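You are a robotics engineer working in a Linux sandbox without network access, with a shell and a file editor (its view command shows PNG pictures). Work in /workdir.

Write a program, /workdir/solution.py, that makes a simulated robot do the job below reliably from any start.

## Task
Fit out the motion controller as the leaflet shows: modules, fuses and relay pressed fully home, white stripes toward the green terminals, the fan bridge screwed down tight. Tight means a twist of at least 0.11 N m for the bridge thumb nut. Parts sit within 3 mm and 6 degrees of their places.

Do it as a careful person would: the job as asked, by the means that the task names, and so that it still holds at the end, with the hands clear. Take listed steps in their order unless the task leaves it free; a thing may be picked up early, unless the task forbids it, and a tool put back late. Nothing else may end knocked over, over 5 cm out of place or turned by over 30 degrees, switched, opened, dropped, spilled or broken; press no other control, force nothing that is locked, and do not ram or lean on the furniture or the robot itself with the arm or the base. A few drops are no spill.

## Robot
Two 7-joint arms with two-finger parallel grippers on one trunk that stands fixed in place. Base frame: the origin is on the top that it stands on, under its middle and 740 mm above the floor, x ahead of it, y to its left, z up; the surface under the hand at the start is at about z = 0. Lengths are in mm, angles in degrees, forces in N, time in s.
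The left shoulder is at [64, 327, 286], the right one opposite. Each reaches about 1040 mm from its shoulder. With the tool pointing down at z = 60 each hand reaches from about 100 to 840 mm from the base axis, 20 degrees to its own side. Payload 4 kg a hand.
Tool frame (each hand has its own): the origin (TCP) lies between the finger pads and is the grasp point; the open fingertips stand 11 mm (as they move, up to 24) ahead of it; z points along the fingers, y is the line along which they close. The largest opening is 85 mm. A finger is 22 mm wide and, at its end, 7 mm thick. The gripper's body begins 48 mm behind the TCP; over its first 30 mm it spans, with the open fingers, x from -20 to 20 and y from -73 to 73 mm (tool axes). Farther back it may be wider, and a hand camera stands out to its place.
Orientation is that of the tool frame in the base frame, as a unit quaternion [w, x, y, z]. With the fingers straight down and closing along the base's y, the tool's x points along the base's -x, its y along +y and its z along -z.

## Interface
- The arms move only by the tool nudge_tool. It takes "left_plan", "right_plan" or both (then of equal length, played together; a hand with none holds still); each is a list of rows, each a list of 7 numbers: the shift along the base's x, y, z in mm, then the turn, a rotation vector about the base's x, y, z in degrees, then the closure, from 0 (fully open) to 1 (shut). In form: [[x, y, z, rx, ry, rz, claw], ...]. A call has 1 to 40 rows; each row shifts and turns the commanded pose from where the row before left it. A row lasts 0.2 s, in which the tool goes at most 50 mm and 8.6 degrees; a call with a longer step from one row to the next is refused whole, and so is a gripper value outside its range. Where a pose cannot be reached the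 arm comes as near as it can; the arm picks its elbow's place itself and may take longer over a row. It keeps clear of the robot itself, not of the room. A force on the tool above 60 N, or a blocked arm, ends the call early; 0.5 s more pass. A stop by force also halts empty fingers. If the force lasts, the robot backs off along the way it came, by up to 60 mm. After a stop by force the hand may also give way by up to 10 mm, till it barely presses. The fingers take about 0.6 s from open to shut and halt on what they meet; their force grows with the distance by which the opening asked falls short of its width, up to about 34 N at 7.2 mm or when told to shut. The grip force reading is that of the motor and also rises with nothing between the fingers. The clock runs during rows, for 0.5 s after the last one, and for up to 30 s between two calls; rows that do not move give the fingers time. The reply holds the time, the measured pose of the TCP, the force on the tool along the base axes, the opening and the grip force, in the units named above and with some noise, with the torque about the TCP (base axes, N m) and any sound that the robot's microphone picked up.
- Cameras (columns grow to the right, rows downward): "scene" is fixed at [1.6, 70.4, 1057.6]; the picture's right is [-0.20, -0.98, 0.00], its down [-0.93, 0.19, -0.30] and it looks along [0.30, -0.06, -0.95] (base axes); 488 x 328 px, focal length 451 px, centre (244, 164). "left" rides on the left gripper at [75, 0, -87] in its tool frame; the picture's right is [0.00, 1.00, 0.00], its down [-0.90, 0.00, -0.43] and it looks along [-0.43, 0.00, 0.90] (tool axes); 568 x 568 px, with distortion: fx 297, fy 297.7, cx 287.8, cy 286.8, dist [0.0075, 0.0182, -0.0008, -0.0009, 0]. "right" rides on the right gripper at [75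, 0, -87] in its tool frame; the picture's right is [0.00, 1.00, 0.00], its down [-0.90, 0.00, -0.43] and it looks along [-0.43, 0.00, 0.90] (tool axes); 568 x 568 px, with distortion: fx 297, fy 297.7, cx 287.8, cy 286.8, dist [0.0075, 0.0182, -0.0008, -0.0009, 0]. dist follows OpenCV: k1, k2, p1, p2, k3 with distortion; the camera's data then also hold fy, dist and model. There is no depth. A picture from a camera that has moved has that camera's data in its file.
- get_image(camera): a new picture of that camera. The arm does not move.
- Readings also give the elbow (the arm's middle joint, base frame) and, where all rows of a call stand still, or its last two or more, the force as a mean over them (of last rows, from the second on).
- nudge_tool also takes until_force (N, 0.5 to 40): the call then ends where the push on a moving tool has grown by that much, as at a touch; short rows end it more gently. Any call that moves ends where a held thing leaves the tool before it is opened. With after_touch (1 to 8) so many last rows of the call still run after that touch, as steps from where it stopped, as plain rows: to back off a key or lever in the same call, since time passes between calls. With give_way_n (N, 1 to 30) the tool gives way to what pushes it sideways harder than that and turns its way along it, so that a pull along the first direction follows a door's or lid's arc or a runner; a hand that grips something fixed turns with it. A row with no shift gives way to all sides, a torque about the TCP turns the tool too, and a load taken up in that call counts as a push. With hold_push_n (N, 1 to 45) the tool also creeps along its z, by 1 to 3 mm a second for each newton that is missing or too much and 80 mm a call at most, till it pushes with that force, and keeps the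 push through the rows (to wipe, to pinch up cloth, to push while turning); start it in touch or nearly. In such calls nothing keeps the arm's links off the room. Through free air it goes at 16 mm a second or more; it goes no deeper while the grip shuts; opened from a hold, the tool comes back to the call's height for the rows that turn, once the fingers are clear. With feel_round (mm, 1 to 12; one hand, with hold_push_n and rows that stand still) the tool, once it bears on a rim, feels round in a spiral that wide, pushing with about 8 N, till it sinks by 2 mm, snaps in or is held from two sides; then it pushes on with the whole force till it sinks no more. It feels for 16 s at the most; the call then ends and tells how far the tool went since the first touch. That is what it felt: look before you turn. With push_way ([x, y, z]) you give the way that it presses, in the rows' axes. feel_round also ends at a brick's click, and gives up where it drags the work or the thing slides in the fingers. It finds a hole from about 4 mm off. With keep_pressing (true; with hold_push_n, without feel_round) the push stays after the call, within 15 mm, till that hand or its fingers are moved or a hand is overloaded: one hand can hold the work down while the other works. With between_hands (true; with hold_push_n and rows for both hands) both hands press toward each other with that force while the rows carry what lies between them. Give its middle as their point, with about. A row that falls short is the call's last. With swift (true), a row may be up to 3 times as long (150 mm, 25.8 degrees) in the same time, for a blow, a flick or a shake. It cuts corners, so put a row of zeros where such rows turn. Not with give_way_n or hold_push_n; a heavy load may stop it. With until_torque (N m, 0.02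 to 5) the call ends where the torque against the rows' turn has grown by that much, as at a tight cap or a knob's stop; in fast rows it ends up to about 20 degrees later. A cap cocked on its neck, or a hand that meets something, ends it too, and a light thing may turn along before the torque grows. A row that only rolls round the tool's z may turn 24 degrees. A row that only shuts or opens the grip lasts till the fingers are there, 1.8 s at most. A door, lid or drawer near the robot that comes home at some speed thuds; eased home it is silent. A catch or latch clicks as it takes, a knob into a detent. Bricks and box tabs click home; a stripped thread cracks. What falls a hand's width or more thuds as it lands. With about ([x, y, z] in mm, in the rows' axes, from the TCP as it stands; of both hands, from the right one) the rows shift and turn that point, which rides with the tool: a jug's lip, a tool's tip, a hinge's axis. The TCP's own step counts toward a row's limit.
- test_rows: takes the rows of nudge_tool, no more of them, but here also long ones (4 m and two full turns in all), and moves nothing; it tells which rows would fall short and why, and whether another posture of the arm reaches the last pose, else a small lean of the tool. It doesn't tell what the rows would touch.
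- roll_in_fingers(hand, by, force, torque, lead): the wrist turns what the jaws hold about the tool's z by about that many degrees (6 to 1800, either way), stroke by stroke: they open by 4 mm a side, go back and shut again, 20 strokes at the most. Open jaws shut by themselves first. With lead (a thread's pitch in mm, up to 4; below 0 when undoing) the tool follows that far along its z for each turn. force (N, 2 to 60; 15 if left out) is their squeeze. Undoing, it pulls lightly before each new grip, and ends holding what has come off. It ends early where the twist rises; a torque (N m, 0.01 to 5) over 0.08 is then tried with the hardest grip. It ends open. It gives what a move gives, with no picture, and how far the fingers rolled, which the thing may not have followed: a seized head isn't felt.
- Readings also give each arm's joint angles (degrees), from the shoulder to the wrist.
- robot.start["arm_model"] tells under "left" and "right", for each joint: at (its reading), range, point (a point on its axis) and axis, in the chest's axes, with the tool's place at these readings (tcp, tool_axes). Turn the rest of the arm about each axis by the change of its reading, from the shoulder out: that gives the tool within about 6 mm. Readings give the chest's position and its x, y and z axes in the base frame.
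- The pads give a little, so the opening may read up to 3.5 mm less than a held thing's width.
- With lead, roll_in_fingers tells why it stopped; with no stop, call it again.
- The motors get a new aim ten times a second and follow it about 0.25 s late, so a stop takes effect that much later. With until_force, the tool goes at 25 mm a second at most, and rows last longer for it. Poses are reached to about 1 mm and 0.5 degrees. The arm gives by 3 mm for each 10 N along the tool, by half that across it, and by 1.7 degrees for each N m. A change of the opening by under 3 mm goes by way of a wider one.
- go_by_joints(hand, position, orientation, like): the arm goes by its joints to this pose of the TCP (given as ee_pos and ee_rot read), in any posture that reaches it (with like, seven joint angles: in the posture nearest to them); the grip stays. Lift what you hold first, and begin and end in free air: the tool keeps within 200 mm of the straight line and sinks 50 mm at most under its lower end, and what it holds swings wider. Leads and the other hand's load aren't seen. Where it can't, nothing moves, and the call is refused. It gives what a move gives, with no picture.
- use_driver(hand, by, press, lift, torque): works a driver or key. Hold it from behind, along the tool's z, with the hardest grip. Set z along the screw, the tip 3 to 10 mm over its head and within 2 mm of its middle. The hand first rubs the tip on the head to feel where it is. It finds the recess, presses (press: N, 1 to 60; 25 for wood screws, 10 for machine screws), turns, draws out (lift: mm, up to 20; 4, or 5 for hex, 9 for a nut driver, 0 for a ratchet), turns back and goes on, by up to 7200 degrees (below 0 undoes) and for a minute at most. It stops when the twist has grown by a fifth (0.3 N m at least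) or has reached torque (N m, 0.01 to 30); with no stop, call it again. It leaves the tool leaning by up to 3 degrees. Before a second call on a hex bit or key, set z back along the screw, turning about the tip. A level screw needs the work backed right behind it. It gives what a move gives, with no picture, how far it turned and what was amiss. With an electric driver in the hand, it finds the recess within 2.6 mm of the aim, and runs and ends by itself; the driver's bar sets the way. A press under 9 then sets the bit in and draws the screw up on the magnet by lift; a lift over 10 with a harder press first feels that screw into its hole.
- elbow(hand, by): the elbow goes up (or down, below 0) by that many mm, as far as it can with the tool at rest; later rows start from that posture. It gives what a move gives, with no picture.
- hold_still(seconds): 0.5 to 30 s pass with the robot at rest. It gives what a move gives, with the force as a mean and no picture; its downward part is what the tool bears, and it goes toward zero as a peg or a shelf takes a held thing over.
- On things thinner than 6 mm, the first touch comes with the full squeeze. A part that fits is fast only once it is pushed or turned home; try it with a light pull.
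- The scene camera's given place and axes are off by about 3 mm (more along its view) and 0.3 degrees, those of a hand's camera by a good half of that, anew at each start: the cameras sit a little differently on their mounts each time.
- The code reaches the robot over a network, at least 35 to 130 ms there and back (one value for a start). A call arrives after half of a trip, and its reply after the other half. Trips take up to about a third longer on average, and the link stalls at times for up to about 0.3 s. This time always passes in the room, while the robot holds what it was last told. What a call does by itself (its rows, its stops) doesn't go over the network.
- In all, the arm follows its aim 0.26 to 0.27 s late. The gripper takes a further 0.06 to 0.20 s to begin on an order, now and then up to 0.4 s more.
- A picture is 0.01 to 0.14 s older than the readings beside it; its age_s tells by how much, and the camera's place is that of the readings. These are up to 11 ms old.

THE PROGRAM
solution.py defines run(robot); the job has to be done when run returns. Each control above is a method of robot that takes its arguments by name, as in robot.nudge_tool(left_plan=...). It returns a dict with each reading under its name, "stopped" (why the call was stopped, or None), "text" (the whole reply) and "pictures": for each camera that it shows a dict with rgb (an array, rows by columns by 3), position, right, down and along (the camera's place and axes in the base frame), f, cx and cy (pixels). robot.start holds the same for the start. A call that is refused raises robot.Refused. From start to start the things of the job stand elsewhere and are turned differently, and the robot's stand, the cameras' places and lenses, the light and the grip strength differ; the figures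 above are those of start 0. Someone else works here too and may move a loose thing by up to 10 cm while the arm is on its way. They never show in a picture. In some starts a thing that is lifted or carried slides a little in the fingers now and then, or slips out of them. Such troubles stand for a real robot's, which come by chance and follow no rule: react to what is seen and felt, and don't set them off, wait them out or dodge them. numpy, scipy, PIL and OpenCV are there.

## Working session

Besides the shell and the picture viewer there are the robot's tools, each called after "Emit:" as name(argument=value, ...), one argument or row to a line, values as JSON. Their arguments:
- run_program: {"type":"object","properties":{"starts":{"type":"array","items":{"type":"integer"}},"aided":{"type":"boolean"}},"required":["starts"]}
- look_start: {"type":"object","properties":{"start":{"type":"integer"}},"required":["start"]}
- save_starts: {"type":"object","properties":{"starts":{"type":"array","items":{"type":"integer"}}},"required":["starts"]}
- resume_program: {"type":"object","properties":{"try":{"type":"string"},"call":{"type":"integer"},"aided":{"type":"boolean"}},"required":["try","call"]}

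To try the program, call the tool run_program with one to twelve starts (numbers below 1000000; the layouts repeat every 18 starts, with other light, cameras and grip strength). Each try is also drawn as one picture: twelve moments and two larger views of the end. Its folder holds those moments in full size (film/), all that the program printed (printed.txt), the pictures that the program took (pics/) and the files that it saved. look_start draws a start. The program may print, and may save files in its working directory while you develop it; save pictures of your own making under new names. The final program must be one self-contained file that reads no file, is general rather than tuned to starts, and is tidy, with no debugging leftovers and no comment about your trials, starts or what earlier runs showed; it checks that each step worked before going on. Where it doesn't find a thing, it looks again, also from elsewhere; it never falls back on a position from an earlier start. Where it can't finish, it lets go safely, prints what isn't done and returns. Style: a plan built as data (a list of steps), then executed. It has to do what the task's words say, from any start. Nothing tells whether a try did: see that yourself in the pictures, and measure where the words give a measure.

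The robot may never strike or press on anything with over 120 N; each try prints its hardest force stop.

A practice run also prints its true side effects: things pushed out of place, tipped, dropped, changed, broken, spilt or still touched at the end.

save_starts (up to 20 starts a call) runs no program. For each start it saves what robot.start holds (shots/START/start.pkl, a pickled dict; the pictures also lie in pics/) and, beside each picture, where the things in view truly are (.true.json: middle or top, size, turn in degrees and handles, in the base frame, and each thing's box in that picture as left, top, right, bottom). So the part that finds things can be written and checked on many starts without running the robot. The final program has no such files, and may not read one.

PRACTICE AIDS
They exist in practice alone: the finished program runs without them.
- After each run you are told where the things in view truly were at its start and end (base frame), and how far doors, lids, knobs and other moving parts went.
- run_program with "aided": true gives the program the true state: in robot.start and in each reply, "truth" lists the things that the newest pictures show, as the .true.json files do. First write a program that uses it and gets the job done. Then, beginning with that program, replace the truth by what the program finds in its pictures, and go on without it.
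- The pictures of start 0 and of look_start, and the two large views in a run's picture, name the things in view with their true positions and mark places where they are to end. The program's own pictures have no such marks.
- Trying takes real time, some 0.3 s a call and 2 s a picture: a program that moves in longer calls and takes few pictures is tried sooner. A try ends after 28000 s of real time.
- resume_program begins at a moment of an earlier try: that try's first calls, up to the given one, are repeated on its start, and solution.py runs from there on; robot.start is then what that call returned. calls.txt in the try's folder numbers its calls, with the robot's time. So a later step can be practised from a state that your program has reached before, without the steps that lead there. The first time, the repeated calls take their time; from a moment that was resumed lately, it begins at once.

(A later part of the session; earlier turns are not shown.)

Emit:
run_program(
  starts=[74,75,76,77,78,80,81,82,85,86,87,88],
)

```text
start 74: the program ran to its end; ended at 1669 s after 860 calls; force stops 0; side effects: none; picture: runs/034_start74/film.png
truly, at the start (base frame, mm): motion controller middle [338.0, -150.0, 29.0], turned -90.0 degrees; brass spacer middle [527.0, -393.0, 15.0], turned -109.0 degrees; fan bridge middle [387.0, -466.0, 18.0], turned 74.0 degrees; red driver module middle [289.0, 203.0, 11.0], turned 111.0 degrees; purple driver module middle [190.0, -232.0, 11.0], turned 124.0 degrees; red driver module middle [462.0, -242.0, 11.0], turned -113.0 degrees; purple driver module middle [245.0, -83.0, 11.0], turned -105.0 degrees; purple driver module middle [320.0, 50.0, 19.0], turned -22.0 degrees; blue fuse middle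 [434.0, -88.0, 3.0], turned -52.0 degrees; yellow fuse middle [224.0, 2.0, 3.0], turned -162.0 degrees; relay middle [475.0, 118.0, 12.0], turned 96.0 degrees; processor module middle [195.0, 128.0, 10.0], turned -143.0 degrees; radio module middle [227.0, -165.0, 10.0], turned 15.0 degrees; bridge thumb nut middle [205.0, -312.0, 8.0], turned 140.0 degrees; bridge thumb nut middle [284.0, -526.0, 8.0], turned 172.0 degrees; fan parts board middle [348.0, -375.0, 10.0], turned -90.0 degrees
truly, at the end (base frame, mm): motion controller middle [338.0, -151.0, 29.0], turned -90.0 degrees; brass spacer middle [366.0, -58.0, 27.0], turned 101.0 degrees; brass spacer middle [366.0, -242.0, 27.0], turned -50.0 degrees; fan bridge middle [366.0, -150.0, 49.0], turned -90.0 degrees; red driver module middle [366.0, -151.0, 25.0], turned -90.0 degrees; purple driver module middle [366.0, -214.0, 25.0], turned -90.0 degrees; red driver module middle [366.0, -86.0, 25.0], turned -90.0 degrees; purple driver module middle [366.0, -119.0, 25.0], turned -90.0 degrees; purple driver module middle [366.0, -183.0, 25.0], turned -90.0 degrees; blue fuse middle [324.0, -72.0, 24.0], turned -90.0 degrees; yellow fuse middle [292.0, -72.0, 24.0], turned 90.0 degrees; relay middle [306.0, -115.0, 29.0], turned -90.0 degrees; processor module middle [306.0, -165.0, 24.0], turned -90.0 degrees; radio module middle [306.0, -217.0, 24.0], turned -90.0 degrees; bridge thumb nut middle [366.0, -243.0, 54.0], turned -59.0 degrees; bridge thumb nut middle [366.0, -59.0, 54.0], turned 16.0 degrees
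Fitted: red driver (axis 1 socket)
Fitted: purple driver (axis 2 socket)
Fitted: red driver (axis 3 socket)
Fitted: purple driver (axis 4 socket)
Fitted: purple driver (axis 5 socket)
Fitted: blue fuse (15 A socket)
Fitted: yellow fuse (20 A socket)
Fitted: relay (relay socket)
Fitted: radio (radio socket)
Fitted: processor (processor socket)
spacer (first stud): it is not seen to be home
Fitted: spacer (first stud)
Fitted: spacer (second stud)
Fitted: fan bridge (both studs)
Fitted: thumb nut (first stud)
Fitted: thumb nut (second stud)
The controller is fitted out.

start 75: the program ran to its end; ended at 1727 s after 876 calls; force stops 0; side effects: none; picture: runs/034_start75/film.png
truly, at the start (base frame, mm): motion controller middle [350.0, -154.0, 29.0], turned -94.0 degrees; brass spacer middle [414.0, -305.0, 23.0], turned 110.0 degrees; fan bridge middle [375.0, -502.0, 14.0], turned 90.0 degrees; red driver module middle [218.0, 157.0, 11.0], turned 30.0 degrees; purple driver module middle [197.0, -216.0, 11.0], turned 108.0 degrees; red driver module middle [487.0, 57.0, 11.0], turned 49.0 degrees; purple driver module middle [468.0, -138.0, 11.0], turned 64.0 degrees; purple driver module middle [355.0, 46.0, 19.0], turned -89.0 degrees; blue fuse middle [459.0, -23.0, 3.0], turned 156.0 degrees; yellow fuse middle [282.0, 254.0, 3.0], turned -101.0 degrees; relay middle [398.0, -38.0, 15.0], turned 82.0 degrees; processor module middle [221.0, 65.0, 13.0], turned 142.0 degrees; radio module middle [319.0, 241.0, 10.0], turned -92.0 degrees; bridge thumb nut middle [295.0, -532.0, 8.0], turned 123.0 degrees; bridge thumb nut middle [179.0, -269.0, 8.0], turned -35.0 degrees; fan parts board middle [361.0, -383.0, 10.0], turned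 -91.0 degrees
truly, at the end (base frame, mm): motion controller middle [350.0, -154.0, 29.0], turned -93.0 degrees; brass spacer middle [372.0, -248.0, 27.0], turned 112.0 degrees; fan bridge middle [378.0, -157.0, 49.0], turned -94.0 degrees; red driver module middle [382.0, -92.0, 25.0], turned -94.0 degrees; purple driver module middle [376.0, -188.0, 25.0], turned -93.0 degrees; relay middle [319.0, -117.0, 30.0], turned -93.0 degrees; processor module middle [317.0, -167.0, 24.0], turned -94.0 degrees; radio module middle [314.0, -218.0, 24.0], turned -93.0 degrees; bridge thumb nut middle [383.0, -64.0, 54.0], turned 11.0 degrees; bridge thumb nut middle [372.0, -248.0, 54.0], turned 174.0 degrees; green plug middle [153.0, 466.0, 7.0], turned -90.0 degrees; wiring chart middle [507.0, 730.0, 133.0], turned -90.0 degrees
Fitted: red driver (axis 1 socket)
Fitted: purple driver (axis 2 socket)
Fitted: red driver (axis 3 socket)
Fitted: purple driver (axis 4 socket)
Fitted: purple driver (axis 5 socket)
Fitted: blue fuse (15 A socket)
Fitted: yellow fuse (20 A socket)
Fitted: relay (relay socket)
Fitted: radio (radio socket)
Fitted: processor (processor socket)
Fitted: spacer (first stud)
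Fitted: spacer (second stud)
Fitted: fan bridge (both studs)
Fitted: thumb nut (first stud)
Fitted: thumb nut (second stud)
The controller is fitted out.

start 76: the program ran to its end; ended at 1415 s after 682 calls; force stops 0; side effects: none; picture: runs/034_start76/film.png
truly, at the start (base frame, mm): motion controller middle [338.0, -250.0, 29.0], turned -90.0 degrees; brass spacer middle [455.0, -150.0, 15.0], turned 65.0 degrees; brass spacer middle [244.0, -355.0, 15.0], turned 19.0 degrees; fan bridge middle [420.0, -560.0, 19.0], turned -22.0 degrees; red driver module middle [454.0, -8.0, 11.0], turned -133.0 degrees; purple driver module middle [382.0, 117.0, 11.0], turned 137.0 degrees; red driver module middle [234.0, -4.0, 11.0], turned -180.0 degrees; purple driver module middle [478.0, -225.0, 11.0], turned 20.0 degrees; purple driver module middle [392.0, -27.0, 19.0], turned 151.0 degrees; blue fuse middle [424.0, -104.0, 11.0], turned -97.0 degrees; yellow fuse middle [266.0, 124.0, 3.0], turned 100.0 degrees; relay middle [207.0, 102.0, 15.0], turned 43.0 degrees; processor module middle [176.0, 46.0, 10.0], turned 68.0 degrees; radio module middle [213.0, -98.0, 10.0], turned 71.0 degrees; bridge thumb nut middle [312.0, -459.0, 16.0], turned 122.0 degrees; bridge thumb nut middle [438.0, -280.0, 8.0], turned 83.0 degrees
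truly, at the end (base frame, mm): motion controller middle [338.0, -251.0, 29.0], turned -90.0 degrees; brass spacer middle [365.0, -343.0, 27.0], turned -84.0 degrees; fan bridge middle [366.0, -251.0, 49.0], turned -90.0 degrees; red driver module middle [366.0, -187.0, 25.0], turned -91.0 degrees; purple driver module middle [366.0, -315.0, 25.0], turned -90.0 degrees; purple driver module middle [366.0, -283.0, 25.0], turned -90.0 degrees; blue fuse middle [324.0, -173.0, 24.0], turned 90.0 degrees; yellow fuse middle [292.0, -173.0, 24.0], turned -90.0 degrees; relay middle [306.0, -214.0, 29.0], turned -90.0 degrees; processor module middle [306.0, -264.0, 24.0], turned -90.0 degrees; radio module middle [305.0, -316.0, 24.0], turned -90.0 degrees; bridge thumb nut middle [365.0, -343.0, 54.0], turned 142.0 degrees; bridge thumb nut middle [366.0, -159.0, 54.0], turned 98.0 degrees; fan parts board middle [332.0, -476.0, 10.0], turned -90.0 degrees; wiring chart middle [507.0, 630.0, 133.0], turned -90.0 degrees
Fitted: red driver (axis 1 socket)
Fitted: purple driver (axis 2 socket)
Fitted: red driver (axis 3 socket)
Fitted: purple driver (axis 4 socket)
Fitted: purple driver (axis 5 socket)
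Fitted: blue fuse (15 A socket)
Fitted: yellow fuse (20 A socket)
Fitted: relay (relay socket)
Fitted: radio (radio socket)
Fitted: processor (processor socket)
Fitted: spacer (first stud)
Fitted: spacer (second stud)
Fitted: fan bridge (both studs)
Fitted: thumb nut (first stud)
Fitted: thumb nut (second stud)
The controller is fitted out.

start 77: the program ran to its end; ended at 1861 s after 899 calls; force stops 0; side effects: none; picture: runs/034_start77/film.png
truly, at the start (base frame, mm): motion controller middle [288.0, 0.0, 29.0], turned -90.0 degrees; brass spacer middle [392.0, -42.0, 15.0], turned 27.0 degrees; brass spacer middle [428.0, -36.0, 15.0], turned 4.0 degrees; fan bridge middle [263.0, -377.0, 13.0], turned 167.0 degrees; red driver module middle [269.0, 362.0, 11.0], turned 147.0 degrees; purple driver module middle [355.0, 170.0, 19.0], turned 99.0 degrees; red driver module middle [420.0, 160.0, 11.0], turned -128.0 degrees; purple driver module middle [392.0, 70.0, 11.0], turned -41.0 degrees; purple driver module middle [418.0, 225.0, 11.0], turned -64.0 degrees; blue fuse middle [360.0, 327.0, 11.0], turned 93.0 degrees; yellow fuse middle [129.0, 205.0, 3.0], turned -64.0 degrees; relay middle [184.0, 121.0, 15.0], turned -139.0 degrees; processor module middle [353.0, 229.0, 19.0], turned 68.0 degrees; radio module middle [182.0, -12.0, 10.0], turned -133.0 degrees; bridge thumb nut middle [103.0, -180.0, 8.0], turned 161.0 degrees; bridge thumb nut middle [157.0, 53.0, 8.0], turned -33.0 degrees
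truly, at the end (base frame, mm): motion controller middle [289.0, 0.0, 29.0], turned -90.0 degrees; fan bridge middle [317.0, 0.0, 49.0], turned 90.0 degrees; red driver module middle [317.0, 64.0, 25.0], turned -90.0 degrees; purple driver module middle [317.0, -64.0, 25.0], turned -90.0 degrees; blue fuse middle [275.0, 77.0, 24.0], turned 90.0 degrees; yellow fuse middle [243.0, 78.0, 24.0], turned 90.0 degrees; relay middle [257.0, 36.0, 29.0], turned -90.0 degrees; processor module middle [257.0, -14.0, 24.0], turned -90.0 degrees; radio module middle [257.0, -66.0, 24.0], turned -90.0 degrees; bridge thumb nut middle [317.0, -92.0, 54.0], turned 28.0 degrees; bridge thumb nut middle [317.0, 92.0, 54.0], turned -147.0 degrees
Fitted: red driver (axis 1 socket)
Fitted: purple driver (axis 2 socket)
Fitted: red driver (axis 3 socket)
Fitted: purple driver (axis 4 socket)
Fitted: purple driver (axis 5 socket)
Fitted: blue fuse (15 A socket)
yellow fuse (20 A socket): it slipped out of the fingers
Fitted: yellow fuse (20 A socket)
Fitted: relay (relay socket)
Fitted: radio (radio socket)
processor (processor socket): it slipped out of the fingers
Fitted: processor (processor socket)
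Fitted: spacer (first stud)
spacer (second stud): it is not seen to be home
Fitted: spacer (second stud)
Fitted: fan bridge (both studs)
Fitted: thumb nut (first stud)
Fitted: thumb nut (second stud)
The controller is fitted out.

start 78: the program ran to its end; ended at 4493 s after 2359 calls; force stops 0; side effects: none; picture: runs/034_start78/film.png
truly, at the start (base frame, mm): motion controller middle [255.0, -138.0, 29.0], turned -174.0 degrees; brass spacer middle [421.0, -260.0, 15.0], turned 106.0 degrees; brass spacer middle [470.0, -188.0, 15.0], turned -128.0 degrees; fan bridge middle [348.0, -415.0, 24.0], turned 0.0 degrees; red driver module middle [218.0, 174.0, 11.0], turned 143.0 degrees; purple driver module middle [465.0, -12.0, 10.0], turned 173.0 degrees; red driver module middle [200.0, -277.0, 11.0], turned -93.0 degrees; purple driver module middle [445.0, -42.0, 11.0], turned -51.0 degrees; purple driver module middle [312.0, -6.0, 19.0], turned -5.0 degrees; blue fuse middle [182.0, 105.0, 3.0], turned 46.0 degrees; yellow fuse middle [384.0, 103.0, 21.0], turned 87.0 degrees; relay middle [364.0, 157.0, 23.0], turned -84.0 degrees; processor module middle [208.0, -6.0, 10.0], turned 108.0 degrees; radio module middle [171.0, 59.0, 10.0], turned -30.0 degrees; bridge thumb nut middle [361.0, -539.0, 8.0], turned -80.0 degrees; bridge thumb nut middle [457.0, -279.0, 8.0], turned -94.0 degrees
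truly, at the end (base frame, mm): motion controller middle [254.0, -139.0, 29.0], turned -174.0 degrees; brass spacer middle [166.0, -175.0, 27.0], turned 163.0 degrees; brass spacer middle [349.0, -157.0, 27.0], turned -120.0 degrees; fan bridge middle [257.0, -167.0, 49.0], turned -174.0 degrees; red driver module middle [321.0, -160.0, 25.0], turned -174.0 degrees; purple driver module middle [194.0, -173.0, 25.0], turned -175.0 degrees; red driver module middle [257.0, -166.0, 25.0], turned -174.0 degrees; purple driver module middle [225.0, -170.0, 25.0], turned -174.0 degrees; purple driver module middle [289.0, -163.0, 25.0], turned -175.0 degrees; blue fuse middle [331.0, -117.0, 24.0], turned 6.0 degrees; yellow fuse middle [328.0, -85.0, 24.0], turned -174.0 degrees; relay middle [287.0, -104.0, 29.0], turned -174.0 degrees; processor module middle [237.0, -108.0, 24.0], turned -174.0 degrees; radio module middle [186.0, -113.0, 24.0], turned -175.0 degrees; bridge thumb nut middle [166.0, -175.0, 54.0], turned -124.0 degrees; bridge thumb nut middle [349.0, -158.0, 54.0], turned -83.0 degrees
Fitted: red driver (axis 1 socket)
Fitted: purple driver (axis 2 socket)
Fitted: red driver (axis 3 socket)
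Fitted: purple driver (axis 4 socket)
Fitted: purple driver (axis 5 socket)
Fitted: blue fuse (15 A socket)
yellow fuse (20 A socket): it is stuck in its holder, and the other hand can't get at the tray
Fitted: yellow fuse (20 A socket)
Fitted: relay (relay socket)
Fitted: radio (radio socket)
Fitted: processor (processor socket)
spacer (first stud): it is not seen to be home
Fitted: spacer (first stud)
Fitted: spacer (second stud)
Fitted: fan bridge (both studs)
Fitted: thumb nut (first stud)
thumb nut (second stud): the board is not where it was
Fitted: thumb nut (second stud)
fan bridge (both studs): it is not to be seen
fan bridge (both studs): it is not to be seen
fan bridge (both studs): it is not to be seen
fan bridge (both studs): it is not to be seen
fan bridge (both studs): it is not to be seen
fan bridge (both studs): it is not to be seen
fan bridge (both studs): it is not to be seen
fan bridge (both studs): it is not to be seen
fan bridge (both studs): it is not to be seen
fan bridge (both studs): it is not to be seen
fan bridge (both studs): it is not to be seen
fan bridge (both studs): it is not to be seen
fan bridge (both studs): it is not to be seen
fan bridge (both studs): it is not to be seen
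fan bridge (both studs): it is not to be seen
fan bridge (both studs): it is not to be seen
fan bridge (both studs): it is not to be seen
fan bridge (both studs): it is not to be seen
Not done: fan bridge (both studs)

start 80: the program ran to its end; ended at 1701 s after 834 calls; force stops 0; side effects: none; picture: runs/034_start80/film.png
truly, at the start (base frame, mm): motion controller middle [378.0, -146.0, 29.0], turned 92.0 degrees; brass spacer middle [329.0, -520.0, 15.0], turned -126.0 degrees; brass spacer middle [469.0, -376.0, 15.0], turned -134.0 degrees; fan bridge middle [189.0, -385.0, 8.0], turned 96.0 degrees; red driver module middle [197.0, -12.0, 11.0], turned 90.0 degrees; purple driver module middle [231.0, 220.0, 11.0], turned 33.0 degrees; red driver module middle [459.0, 109.0, 8.0], turned 53.0 degrees; purple driver module middle [186.0, 50.0, 11.0], turned 79.0 degrees; purple driver module middle [223.0, -142.0, 11.0], turned 82.0 degrees; blue fuse middle [228.0, 28.0, 3.0], turned 98.0 degrees; yellow fuse middle [209.0, -75.0, 3.0], turned -94.0 degrees; relay middle [194.0, 131.0, 15.0], turned 116.0 degrees; processor module middle [352.0, 51.0, 21.0], turned -90.0 degrees; radio module middle [463.0, 80.0, 10.0], turned -117.0 degrees; bridge thumb nut middle [291.0, -437.0, 16.0], turned -112.0 degrees; bridge thumb nut middle [380.0, -437.0, 16.0], turned 145.0 degrees
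truly, at the end (base frame, mm): motion controller middle [378.0, -147.0, 29.0], turned 92.0 degrees; brass spacer middle [353.0, -239.0, 27.0], turned 180.0 degrees; fan bridge middle [350.0, -148.0, 49.0], turned -88.0 degrees; purple driver module middle [351.0, -180.0, 25.0], turned 92.0 degrees; blue fuse middle [395.0, -224.0, 24.0], turned -88.0 degrees; yellow fuse middle [427.0, -223.0, 24.0], turned -88.0 degrees; relay middle [411.0, -182.0, 29.0], turned 92.0 degrees; processor module middle [410.0, -132.0, 25.0], turned 92.0 degrees; radio module middle [407.0, -80.0, 24.0], turned 92.0 degrees; bridge thumb nut middle [346.0, -56.0, 54.0], turned -135.0 degrees; bridge thumb nut middle [353.0, -240.0, 54.0], turned 145.0 degrees; green plug middle [153.0, 466.0, 7.0], turned -90.0 degrees
Fitted: red driver (axis 1 socket)
Fitted: purple driver (axis 2 socket)
Fitted: red driver (axis 3 socket)
Fitted: purple driver (axis 4 socket)
Fitted: purple driver (axis 5 socket)
Fitted: blue fuse (15 A socket)
Fitted: yellow fuse (20 A socket)
Fitted: relay (relay socket)
Fitted: radio (radio socket)
processor (processor socket): it is not seen to be home
Fitted: processor (processor socket)
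spacer (first stud): it is not seen to be home
Fitted: spacer (first stud)
Fitted: spacer (second stud)
Fitted: fan bridge (both studs)
Fitted: thumb nut (first stud)
Fitted: thumb nut (second stud)
The controller is fitted out.

start 81: the program ran to its end; ended at 1993 s after 1022 calls; force stops 0; side effects: none; picture: runs/034_start81/film.png
truly, at the start (base frame, mm): motion controller middle [370.0, -185.0, 29.0], turned -180.0 degrees; fan bridge middle [353.0, -467.0, 15.0], turned 94.0 degrees; red driver module middle [458.0, 65.0, 11.0], turned 69.0 degrees; purple driver module middle [209.0, -96.0, 11.0], turned -59.0 degrees; red driver module middle [461.0, 1.0, 11.0], turned -62.0 degrees; purple driver module middle [258.0, 258.0, 8.0], turned 110.0 degrees; purple driver module middle [250.0, 148.0, 19.0], turned 153.0 degrees; blue fuse middle [475.0, 165.0, 3.0], turned -9.0 degrees; yellow fuse middle [413.0, -31.0, 3.0], turned -139.0 degrees; relay middle [371.0, 142.0, 24.0], turned 94.0 degrees; processor module middle [198.0, 105.0, 10.0], turned -51.0 degrees; radio module middle [280.0, 223.0, 10.0], turned 91.0 degrees; bridge thumb nut middle [200.0, -367.0, 8.0], turned -52.0 degrees; bridge thumb nut middle [449.0, -437.0, 16.0], turned 95.0 degrees; controller leaflet middle [633.0, -119.0, 133.0], turned -90.0 degrees; fan parts board middle [348.0, -375.0, 10.0], turned -90.0 degrees
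truly, at the end (base frame, mm): motion controller middle [370.0, -185.0, 29.0], turned 180.0 degrees; brass spacer middle [278.0, -213.0, 27.0], turned 171.0 degrees; brass spacer middle [462.0, -214.0, 27.0], turned 41.0 degrees; fan bridge middle [369.0, -213.0, 49.0], turned 180.0 degrees; red driver module middle [369.0, -213.0, 25.0], turned 180.0 degrees; purple driver module middle [402.0, -214.0, 25.0], turned 180.0 degrees; red driver module middle [434.0, -214.0, 25.0], turned 180.0 degrees; purple driver module middle [306.0, -213.0, 25.0], turned 180.0 degrees; purple driver module middle [337.0, -213.0, 25.0], turned -180.0 degrees; blue fuse middle [448.0, -172.0, 24.0], turned 0.0 degrees; yellow fuse middle [448.0, -140.0, 24.0], turned 180.0 degrees; relay middle [406.0, -154.0, 29.0], turned 180.0 degrees; processor module middle [356.0, -153.0, 24.0], turned 180.0 degrees; radio module middle [304.0, -153.0, 24.0], turned 180.0 degrees; bridge thumb nut middle [277.0, -213.0, 54.0], turned 139.0 degrees; bridge thumb nut middle [461.0, -214.0, 54.0], turned 41.0 degrees
Fitted: red driver (axis 1 socket)
Fitted: purple driver (axis 2 socket)
Fitted: red driver (axis 3 socket)
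Fitted: purple driver (axis 4 socket)
Fitted: purple driver (axis 5 socket)
blue fuse (15 A socket): the fingers shut to 0 mm, which doesn't fit the part
Fitted: blue fuse (15 A socket)
Fitted: yellow fuse (20 A socket)
relay (relay socket): it slipped out of the fingers
Fitted: relay (relay socket)
Fitted: radio (radio socket)
Fitted: processor (processor socket)
Fitted: spacer (first stud)
Fitted: spacer (second stud)
fan bridge (both studs): it slipped out of the fingers
Fitted: fan bridge (both studs)
Fitted: thumb nut (first stud)
Fitted: thumb nut (second stud)
The controller is fitted out.

start 82: the program ran to its end; ended at 1569 s after 792 calls; force stops 0; side effects: none; picture: runs/034_start82/film.png
truly, at the start (base frame, mm): motion controller middle [338.0, 0.0, 29.0], turned -90.0 degrees; brass spacer middle [558.0, -233.0, 15.0], turned 98.0 degrees; fan bridge middle [288.0, -348.0, 18.0], turned -85.0 degrees; red driver module middle [306.0, 414.0, 11.0], turned 97.0 degrees; purple driver module middle [216.0, 381.0, 11.0], turned 60.0 degrees; red driver module middle [196.0, 14.0, 11.0], turned -112.0 degrees; purple driver module middle [484.0, 279.0, 11.0], turned 68.0 degrees; purple driver module middle [245.0, -107.0, 11.0], turned -56.0 degrees; blue fuse middle [236.0, 128.0, 3.0], turned 29.0 degrees; yellow fuse middle [364.0, 227.0, 11.0], turned 26.0 degrees; relay middle [469.0, 235.0, 15.0], turned 74.0 degrees; processor module middle [451.0, 109.0, 10.0], turned -126.0 degrees; radio module middle [364.0, 284.0, 18.0], turned 11.0 degrees; bridge thumb nut middle [436.0, -205.0, 16.0], turned -175.0 degrees; bridge thumb nut middle [458.0, -83.0, 8.0], turned -117.0 degrees; controller leaflet middle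 [630.0, 68.0, 133.0], turned -89.0 degrees
truly, at the end (base frame, mm): motion controller middle [338.0, 0.0, 29.0], turned -90.0 degrees; brass spacer middle [366.0, -93.0, 27.0], turned 158.0 degrees; fan bridge middle [367.0, 0.0, 49.0], turned -90.0 degrees; red driver module middle [366.0, 0.0, 25.0], turned -90.0 degrees; purple driver module middle [367.0, -32.0, 25.0], turned -90.0 degrees; red driver module middle [366.0, 64.0, 25.0], turned -91.0 degrees; purple driver module middle [367.0, -64.0, 25.0], turned -90.0 degrees; purple driver module middle [366.0, 32.0, 25.0], turned -89.0 degrees; blue fuse middle [324.0, 77.0, 24.0], turned -90.0 degrees; yellow fuse middle [292.0, 77.0, 24.0], turned -90.0 degrees; relay middle [306.0, 35.0, 30.0], turned -90.0 degrees; processor module middle [307.0, -14.0, 24.0], turned -90.0 degrees; radio module middle [306.0, -67.0, 24.0], turned -90.0 degrees; bridge thumb nut middle [367.0, -92.0, 54.0], turned 166.0 degrees; bridge thumb nut middle [366.0, 92.0, 54.0], turned -140.0 degrees
Fitted: red driver (axis 1 socket)
Fitted: purple driver (axis 2 socket)
Fitted: red driver (axis 3 socket)
Fitted: purple driver (axis 4 socket)
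Fitted: purple driver (axis 5 socket)
Fitted: blue fuse (15 A socket)
Fitted: yellow fuse (20 A socket)
Fitted: relay (relay socket)
Fitted: radio (radio socket)
Fitted: processor (processor socket)
Fitted: spacer (first stud)
Fitted: spacer (second stud)
Fitted: fan bridge (both studs)
Fitted: thumb nut (first stud)
Fitted: thumb nut (second stud)
The controller is fitted out.

start 85: the program ran to its end; ended at 1712 s after 890 calls; force stops 0; side effects: none; picture: runs/034_start85/film.png
truly, at the start (base frame, mm): motion controller middle [338.0, 69.0, 29.0], turned -90.0 degrees; brass spacer middle [492.0, -240.0, 15.0], turned -18.0 degrees; brass spacer middle [244.0, -44.0, 15.0], turned -153.0 degrees; fan bridge middle [292.0, -350.0, 17.0], turned -64.0 degrees; red driver module middle [481.0, 299.0, 11.0], turned -97.0 degrees; purple driver module middle [306.0, 310.0, 19.0], turned -85.0 degrees; red driver module middle [268.0, 433.0, 11.0], turned -107.0 degrees; purple driver module middle [447.0, 48.0, 11.0], turned 121.0 degrees; purple driver module middle [219.0, 352.0, 11.0], turned -115.0 degrees; blue fuse middle [419.0, 428.0, 3.0], turned 65.0 degrees; yellow fuse middle [461.0, 398.0, 3.0], turned 152.0 degrees; relay middle [345.0, 444.0, 15.0], turned -136.0 degrees; processor module middle [382.0, 279.0, 18.0], turned -92.0 degrees; radio module middle [477.0, 349.0, 10.0], turned 20.0 degrees; bridge thumb nut middle [224.0, 39.0, 8.0], turned -136.0 degrees; bridge thumb nut middle [236.0, 82.0, 8.0], turned -81.0 degrees
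truly, at the end (base frame, mm): motion controller middle [338.0, 68.0, 29.0], turned -90.0 degrees; brass spacer middle [366.0, -23.0, 27.0], turned 48.0 degrees; fan bridge middle [366.0, 68.0, 49.0], turned -90.0 degrees; relay middle [306.0, 104.0, 30.0], turned -90.0 degrees; processor module middle [306.0, 54.0, 24.0], turned -90.0 degrees; radio module middle [306.0, 2.0, 24.0], turned -90.0 degrees; bridge thumb nut middle [366.0, -24.0, 54.0], turned -178.0 degrees; bridge thumb nut middle [366.0, 160.0, 54.0], turned 153.0 degrees
red driver (axis 1 socket): the fingers shut to 0 mm, which doesn't fit the part
Fitted: red driver (axis 1 socket)
Fitted: purple driver (axis 2 socket)
Fitted: red driver (axis 3 socket)
Fitted: purple driver (axis 4 socket)
Fitted: purple driver (axis 5 socket)
Fitted: blue fuse (15 A socket)
Fitted: yellow fuse (20 A socket)
Fitted: relay (relay socket)
Fitted: radio (radio socket)
Fitted: processor (processor socket)
spacer (first stud): it is not seen to be home
Fitted: spacer (first stud)
Fitted: spacer (second stud)
Fitted: fan bridge (both studs)
Fitted: thumb nut (first stud)
Fitted: thumb nut (second stud)
The controller is fitted out.

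start 86: the program ran to its end; ended at 1878 s after 877 calls; force stops 0; side effects: none; picture: runs/034_start86/film.png
truly, at the start (base frame, mm): motion controller middle [338.0, -150.0, 29.0], turned -90.0 degrees; brass spacer middle [229.0, -270.0, 15.0], turned -109.0 degrees; brass spacer middle [472.0, -512.0, 15.0], turned -53.0 degrees; fan bridge middle [242.0, -459.0, 13.0], turned 139.0 degrees; red driver module middle [249.0, 102.0, 19.0], turned -167.0 degrees; purple driver module middle [248.0, 222.0, 11.0], turned -115.0 degrees; red driver module middle [178.0, 160.0, 11.0], turned -93.0 degrees; purple driver module middle [350.0, 44.0, 19.0], turned 25.0 degrees; purple driver module middle [469.0, -185.0, 11.0], turned -38.0 degrees; blue fuse middle [196.0, -45.0, 3.0], turned -87.0 degrees; yellow fuse middle [406.0, 230.0, 3.0], turned 6.0 degrees; relay middle [309.0, -26.0, 12.0], turned -7.0 degrees; processor module middle [449.0, 136.0, 13.0], turned 13.0 degrees; radio module middle [407.0, -9.0, 18.0], turned 27.0 degrees; bridge thumb nut middle [214.0, -173.0, 8.0], turned -44.0 degrees; bridge thumb nut middle [475.0, -66.0, 8.0], turned -85.0 degrees
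truly, at the end (base frame, mm): motion controller middle [338.0, -149.0, 29.0], turned -90.0 degrees; brass spacer middle [229.0, -270.0, 15.0], turned -109.0 degrees; brass spacer middle [472.0, -512.0, 15.0], turned -53.0 degrees; fan bridge middle [242.0, -459.0, 13.0], turned 139.0 degrees; red driver module middle [366.0, -85.0, 25.0], turned -90.0 degrees; purple driver module middle [366.0, -213.0, 25.0], turned -90.0 degrees; red driver module middle [365.0, -149.0, 25.0], turned -90.0 degrees; purple driver module middle [366.0, -181.0, 25.0], turned -90.0 degrees; purple driver module middle [366.0, -117.0, 25.0], turned -90.0 degrees; blue fuse middle [229.0, 307.0, 3.0], turned -77.0 degrees; yellow fuse middle [406.0, 230.0, 3.0], turned 6.0 degrees; relay middle [309.0, -26.0, 12.0], turned -7.0 degrees; processor module middle [449.0, 136.0, 13.0], turned 13.0 degrees; radio module middle [407.0, -9.0, 18.0], turned 27.0 degrees; bridge thumb nut middle [214.0, -173.0, 8.0], turned -44.0 degrees; bridge thumb nut middle [475.0, -66.0, 8.0], turned -85.0 degrees
Fitted: red driver (axis 1 socket)
Fitted: purple driver (axis 2 socket)
Fitted: red driver (axis 3 socket)
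Fitted: purple driver (axis 4 socket)
Fitted: purple driver (axis 5 socket)
Not done: blue fuse (15 A socket), yellow fuse (20 A socket), relay (relay socket), radio (radio socket), processor (processor socket), spacer (first stud), spacer (second stud), fan bridge (both studs), thumb nut (first stud), thumb nut (second stud)

start 87: the program ran to its end; ended at 1698 s after 864 calls; force stops 0; side effects: none; picture: runs/034_start87/film.png
truly, at the start (base frame, mm): motion controller middle [331.0, -253.0, 29.0], turned 83.0 degrees; brass spacer middle [301.0, -560.0, 23.0], turned -69.0 degrees; brass spacer middle [371.0, -615.0, 15.0], turned 140.0 degrees; fan bridge middle [257.0, -452.0, 16.0], turned -179.0 degrees; red driver module middle [218.0, 118.0, 11.0], turned -35.0 degrees; purple driver module middle [202.0, -348.0, 11.0], turned -132.0 degrees; red driver module middle [452.0, -204.0, 11.0], turned 136.0 degrees; purple driver module middle [445.0, 89.0, 11.0], turned 170.0 degrees; purple driver module middle [448.0, -74.0, 11.0], turned -142.0 degrees; blue fuse middle [228.0, -88.0, 3.0], turned 178.0 degrees; yellow fuse middle [194.0, -118.0, 3.0], turned 139.0 degrees; relay middle [170.0, -37.0, 15.0], turned -178.0 degrees; processor module middle [205.0, 20.0, 10.0], turned 143.0 degrees; radio module middle [480.0, -6.0, 10.0], turned 126.0 degrees; bridge thumb nut middle [189.0, -266.0, 8.0], turned -33.0 degrees; bridge thumb nut middle [200.0, -203.0, 8.0], turned 106.0 degrees
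truly, at the end (base frame, mm): motion controller middle [330.0, -253.0, 29.0], turned 84.0 degrees; brass spacer middle [292.0, -341.0, 27.0], turned 77.0 degrees; fan bridge middle [303.0, -249.0, 49.0], turned 84.0 degrees; purple driver module middle [310.0, -186.0, 25.0], turned 84.0 degrees; purple driver module middle [299.0, -281.0, 25.0], turned 83.0 degrees; blue fuse middle [336.0, -332.0, 24.0], turned -96.0 degrees; yellow fuse middle [368.0, -335.0, 24.0], turned 84.0 degrees; relay middle [359.0, -292.0, 30.0], turned 84.0 degrees; processor module middle [364.0, -242.0, 24.0], turned 84.0 degrees; radio module middle [370.0, -190.0, 24.0], turned 84.0 degrees; bridge thumb nut middle [313.0, -158.0, 54.0], turned -16.0 degrees; bridge thumb nut middle [293.0, -341.0, 54.0], turned 125.0 degrees; fan parts board middle [363.0, -481.0, 10.0], turned -93.0 degrees
Fitted: red driver (axis 1 socket)
Fitted: purple driver (axis 2 socket)
Fitted: red driver (axis 3 socket)
Fitted: purple driver (axis 4 socket)
Fitted: purple driver (axis 5 socket)
Fitted: blue fuse (15 A socket)
Fitted: yellow fuse (20 A socket)
Fitted: relay (relay socket)
Fitted: radio (radio socket)
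Fitted: processor (processor socket)
Fitted: spacer (first stud)
Fitted: spacer (second stud)
Fitted: fan bridge (both studs)
Fitted: thumb nut (first stud)
Fitted: thumb nut (second stud)
The controller is fitted out.

start 88: the program ran to its end; ended at 1796 s after 941 calls; force stops 0; side effects: none; picture: runs/034_start88/film.png
truly, at the start (base frame, mm): motion controller middle [230.0, 97.0, 29.0], turned -148.0 degrees; brass spacer middle [391.0, -117.0, 23.0], turned -33.0 degrees; brass spacer middle [378.0, -6.0, 15.0], turned -99.0 degrees; fan bridge middle [328.0, -250.0, 8.0], turned -5.0 degrees; red driver module middle [266.0, 460.0, 11.0], turned 123.0 degrees; purple driver module middle [250.0, 401.0, 19.0], turned -5.0 degrees; red driver module middle [422.0, 152.0, 11.0], turned 120.0 degrees; purple driver module middle [353.0, 424.0, 19.0], turned 79.0 degrees; purple driver module middle [337.0, 499.0, 11.0], turned -93.0 degrees; blue fuse middle [377.0, 74.0, 3.0], turned 77.0 degrees; yellow fuse middle [300.0, 486.0, 3.0], turned 79.0 degrees; relay middle [150.0, 405.0, 12.0], turned -7.0 degrees; processor module middle [408.0, 256.0, 10.0], turned -80.0 degrees; radio module middle [412.0, 388.0, 10.0], turned -41.0 degrees; bridge thumb nut middle [153.0, -173.0, 8.0], turned -84.0 degrees; bridge thumb nut middle [106.0, -86.0, 8.0], turned -11.0 degrees
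truly, at the end (base frame, mm): motion controller middle [229.0, 97.0, 29.0], turned -149.0 degrees; brass spacer middle [164.0, 25.0, 27.0], turned -133.0 degrees; fan bridge middle [243.0, 73.0, 49.0], turned 31.0 degrees; red driver module middle [243.0, 73.0, 25.0], turned -149.0 degrees; purple driver module middle [188.0, 40.0, 25.0], turned -149.0 degrees; red driver module middle [298.0, 106.0, 25.0], turned -149.0 degrees; blue fuse middle [288.0, 149.0, 24.0], turned -149.0 degrees; yellow fuse middle [272.0, 176.0, 24.0], turned 31.0 degrees; relay middle [243.0, 143.0, 29.0], turned -149.0 degrees; processor module middle [200.0, 117.0, 24.0], turned -149.0 degrees; radio module middle [156.0, 90.0, 24.0], turned -149.0 degrees; bridge thumb nut middle [322.0, 120.0, 54.0], turned -37.0 degrees; bridge thumb nut middle [164.0, 25.0, 54.0], turned -9.0 degrees
Fitted: red driver (axis 1 socket)
Fitted: purple driver (axis 2 socket)
Fitted: red driver (axis 3 socket)
Fitted: purple driver (axis 4 socket)
Fitted: purple driver (axis 5 socket)
Fitted: blue fuse (15 A socket)
yellow fuse (20 A socket): the fingers shut to 0 mm, which doesn't fit the part
Fitted: yellow fuse (20 A socket)
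Fitted: relay (relay socket)
Fitted: radio (radio socket)
Fitted: processor (processor socket)
Fitted: spacer (first stud)
Fitted: spacer (second stud)
Fitted: fan bridge (both studs)
thumb nut (first stud): it slipped out of the fingers
Fitted: thumb nut (first stud)
Fitted: thumb nut (second stud)
The controller is fitted out.
```

```bash
cd /workdir; ls; ls src runs | tail -40; wc -l src/*; cat src/k_plan.py
```

```text
__pycache__
devlib.py
lib.py
pics
runs
shots
solution.py
src
start0
tmp
tools
030_start54
030_start55
030_start60
030_start61
030_start62
030_start63
030_start65
030_start66
030_start68
030_start69
030_start70
030_start71
031_start54
032_start54
033_start54
034_start74
034_start75
034_start76
034_start77
034_start78
034_start80
034_start81
034_start82
034_start85
034_start86
034_start87
034_start88

src:
a_geometry.py
b_arms.py
c_shapes.py
d_vision.py
e_finding.py
f_world.py
g_routes.py
h_hands.py
i_looking.py
j_handling.py
k_plan.py
   114 src/a_geometry.py
   188 src/b_arms.py
   258 src/c_shapes.py
   262 src/d_vision.py
   377 src/e_finding.py
   150 src/f_world.py
   231 src/g_routes.py
   203 src/h_hands.py
   159 src/i_looking.py
   302 src/j_handling.py
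    98 src/k_plan.py
  2342 total


# ---------------------------------------------------------------- the plan

THREAD_PITCH, THREAD_LENGTH, NUT_TORQUE = 0.8, 4.7, 0.16
ROUNDS = 18


@dataclass(frozen=True)
class Step:
    """A part and its place: x and y on the board, and the heights of its foot where it enters and where it is home."""

    part: str
    place: str
    at: tuple
    entry: float
    seat: float
    means: Callable

    def __str__(self):
        return f"{self.part} ({self.place})"

    def seat_on(self, board):
        return board.pose @ shift(*self.at, self.seat)

    def offset(self, board, T):
        """How far a pose is beside the seat, above it, and turned from it."""
        kind = KINDS[self.part]
        local = inv(self.seat_on(board)) @ kind.plain(T)
        turned = turns_between(kind, local[None, :3, :3], np.eye(3)[None]).item()
        return np.linalg.norm(local[:2, 3]), local[2, 3], turned

    def entered(self, board, T):
        return bool(np.all(np.less(self.offset(board, T), (3, self.entry - self.seat - 1.5, 10))))

    def home(self, board, T):
        return bool(np.all(np.less(np.abs(self.offset(board, T)), (2, 1.6, 5))))


def make_plan(driver_colours):
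    """The leaflet's steps. Bars on the board tell which colour of driver goes where."""
    plugs = [(f"{colour} driver", f"axis {k + 1}") for k, colour in enumerate(driver_colours)]
    plugs += [("blue fuse", "15 A"), ("yellow fuse", "20 A")]
    plugs += [("relay", "relay"), ("radio", "radio"), ("processor", "processor")]
    studs = (("first stud", (-STUD_X, STUD_Y)), ("second stud", (STUD_X, STUD_Y)))
    return [
        *[Step(part, f"{socket} socket", SOCKETS[socket][0], SOCKET_TOP, 14.0, press) for part, socket in plugs],
        *[Step("spacer", stud, at, STUD_TOP, BOARD_TOP, slide) for stud, at in studs],
        Step("fan bridge", "both studs", (0, STUD_Y), STUD_TOP, 41.6, slide),
        *[Step("thumb nut", stud, at, STUD_TOP, 45.6, screw) for stud, at in studs],
    ]


def parts_for(driver_colours):
    return [step.part for step in make_plan(driver_colours)]


def execute(fitter, step):
    """Goes at a step till it is done; where something is lost, or mishaps pile up, the table is looked over anew."""
    mishaps, lost = 0, False
    for _ in range(ROUNDS):
        try:
            if lost:
                lost = False
                fitter.survey(parts_for)
            if fitter.advance(step):
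                return True
        except Failed as trouble:
            print(f"{step}: {trouble}")
            mishaps += 1
            lost = isinstance(trouble, Lost) or mishaps % 4 == 0
    return False


def first_survey(fitter):
    for _ in range(3):
        try:
            fitter.survey(parts_for)
            return True
        except Failed as trouble:
            print(f"Survey: {trouble}")
    return False


def run(robot):
    fitter = Fitter(robot)
    if first_survey(fitter):
        left = plan = make_plan(fitter.driver_colours)
        for _ in range(3 * len(plan)):
            if not (left and execute(fitter, left[0])):
                break
            print(f"Fitted: {left[0]}")
            left = fitter.left_of(plan)
        print("Not done: " + ", ".join(map(str, left)) if left else "The controller is fitted out.")
    else:
        print("Not done: nothing is fitted, as the controller was not found.")
    for hand in fitter.hands:
        fitter.park(hand)
```

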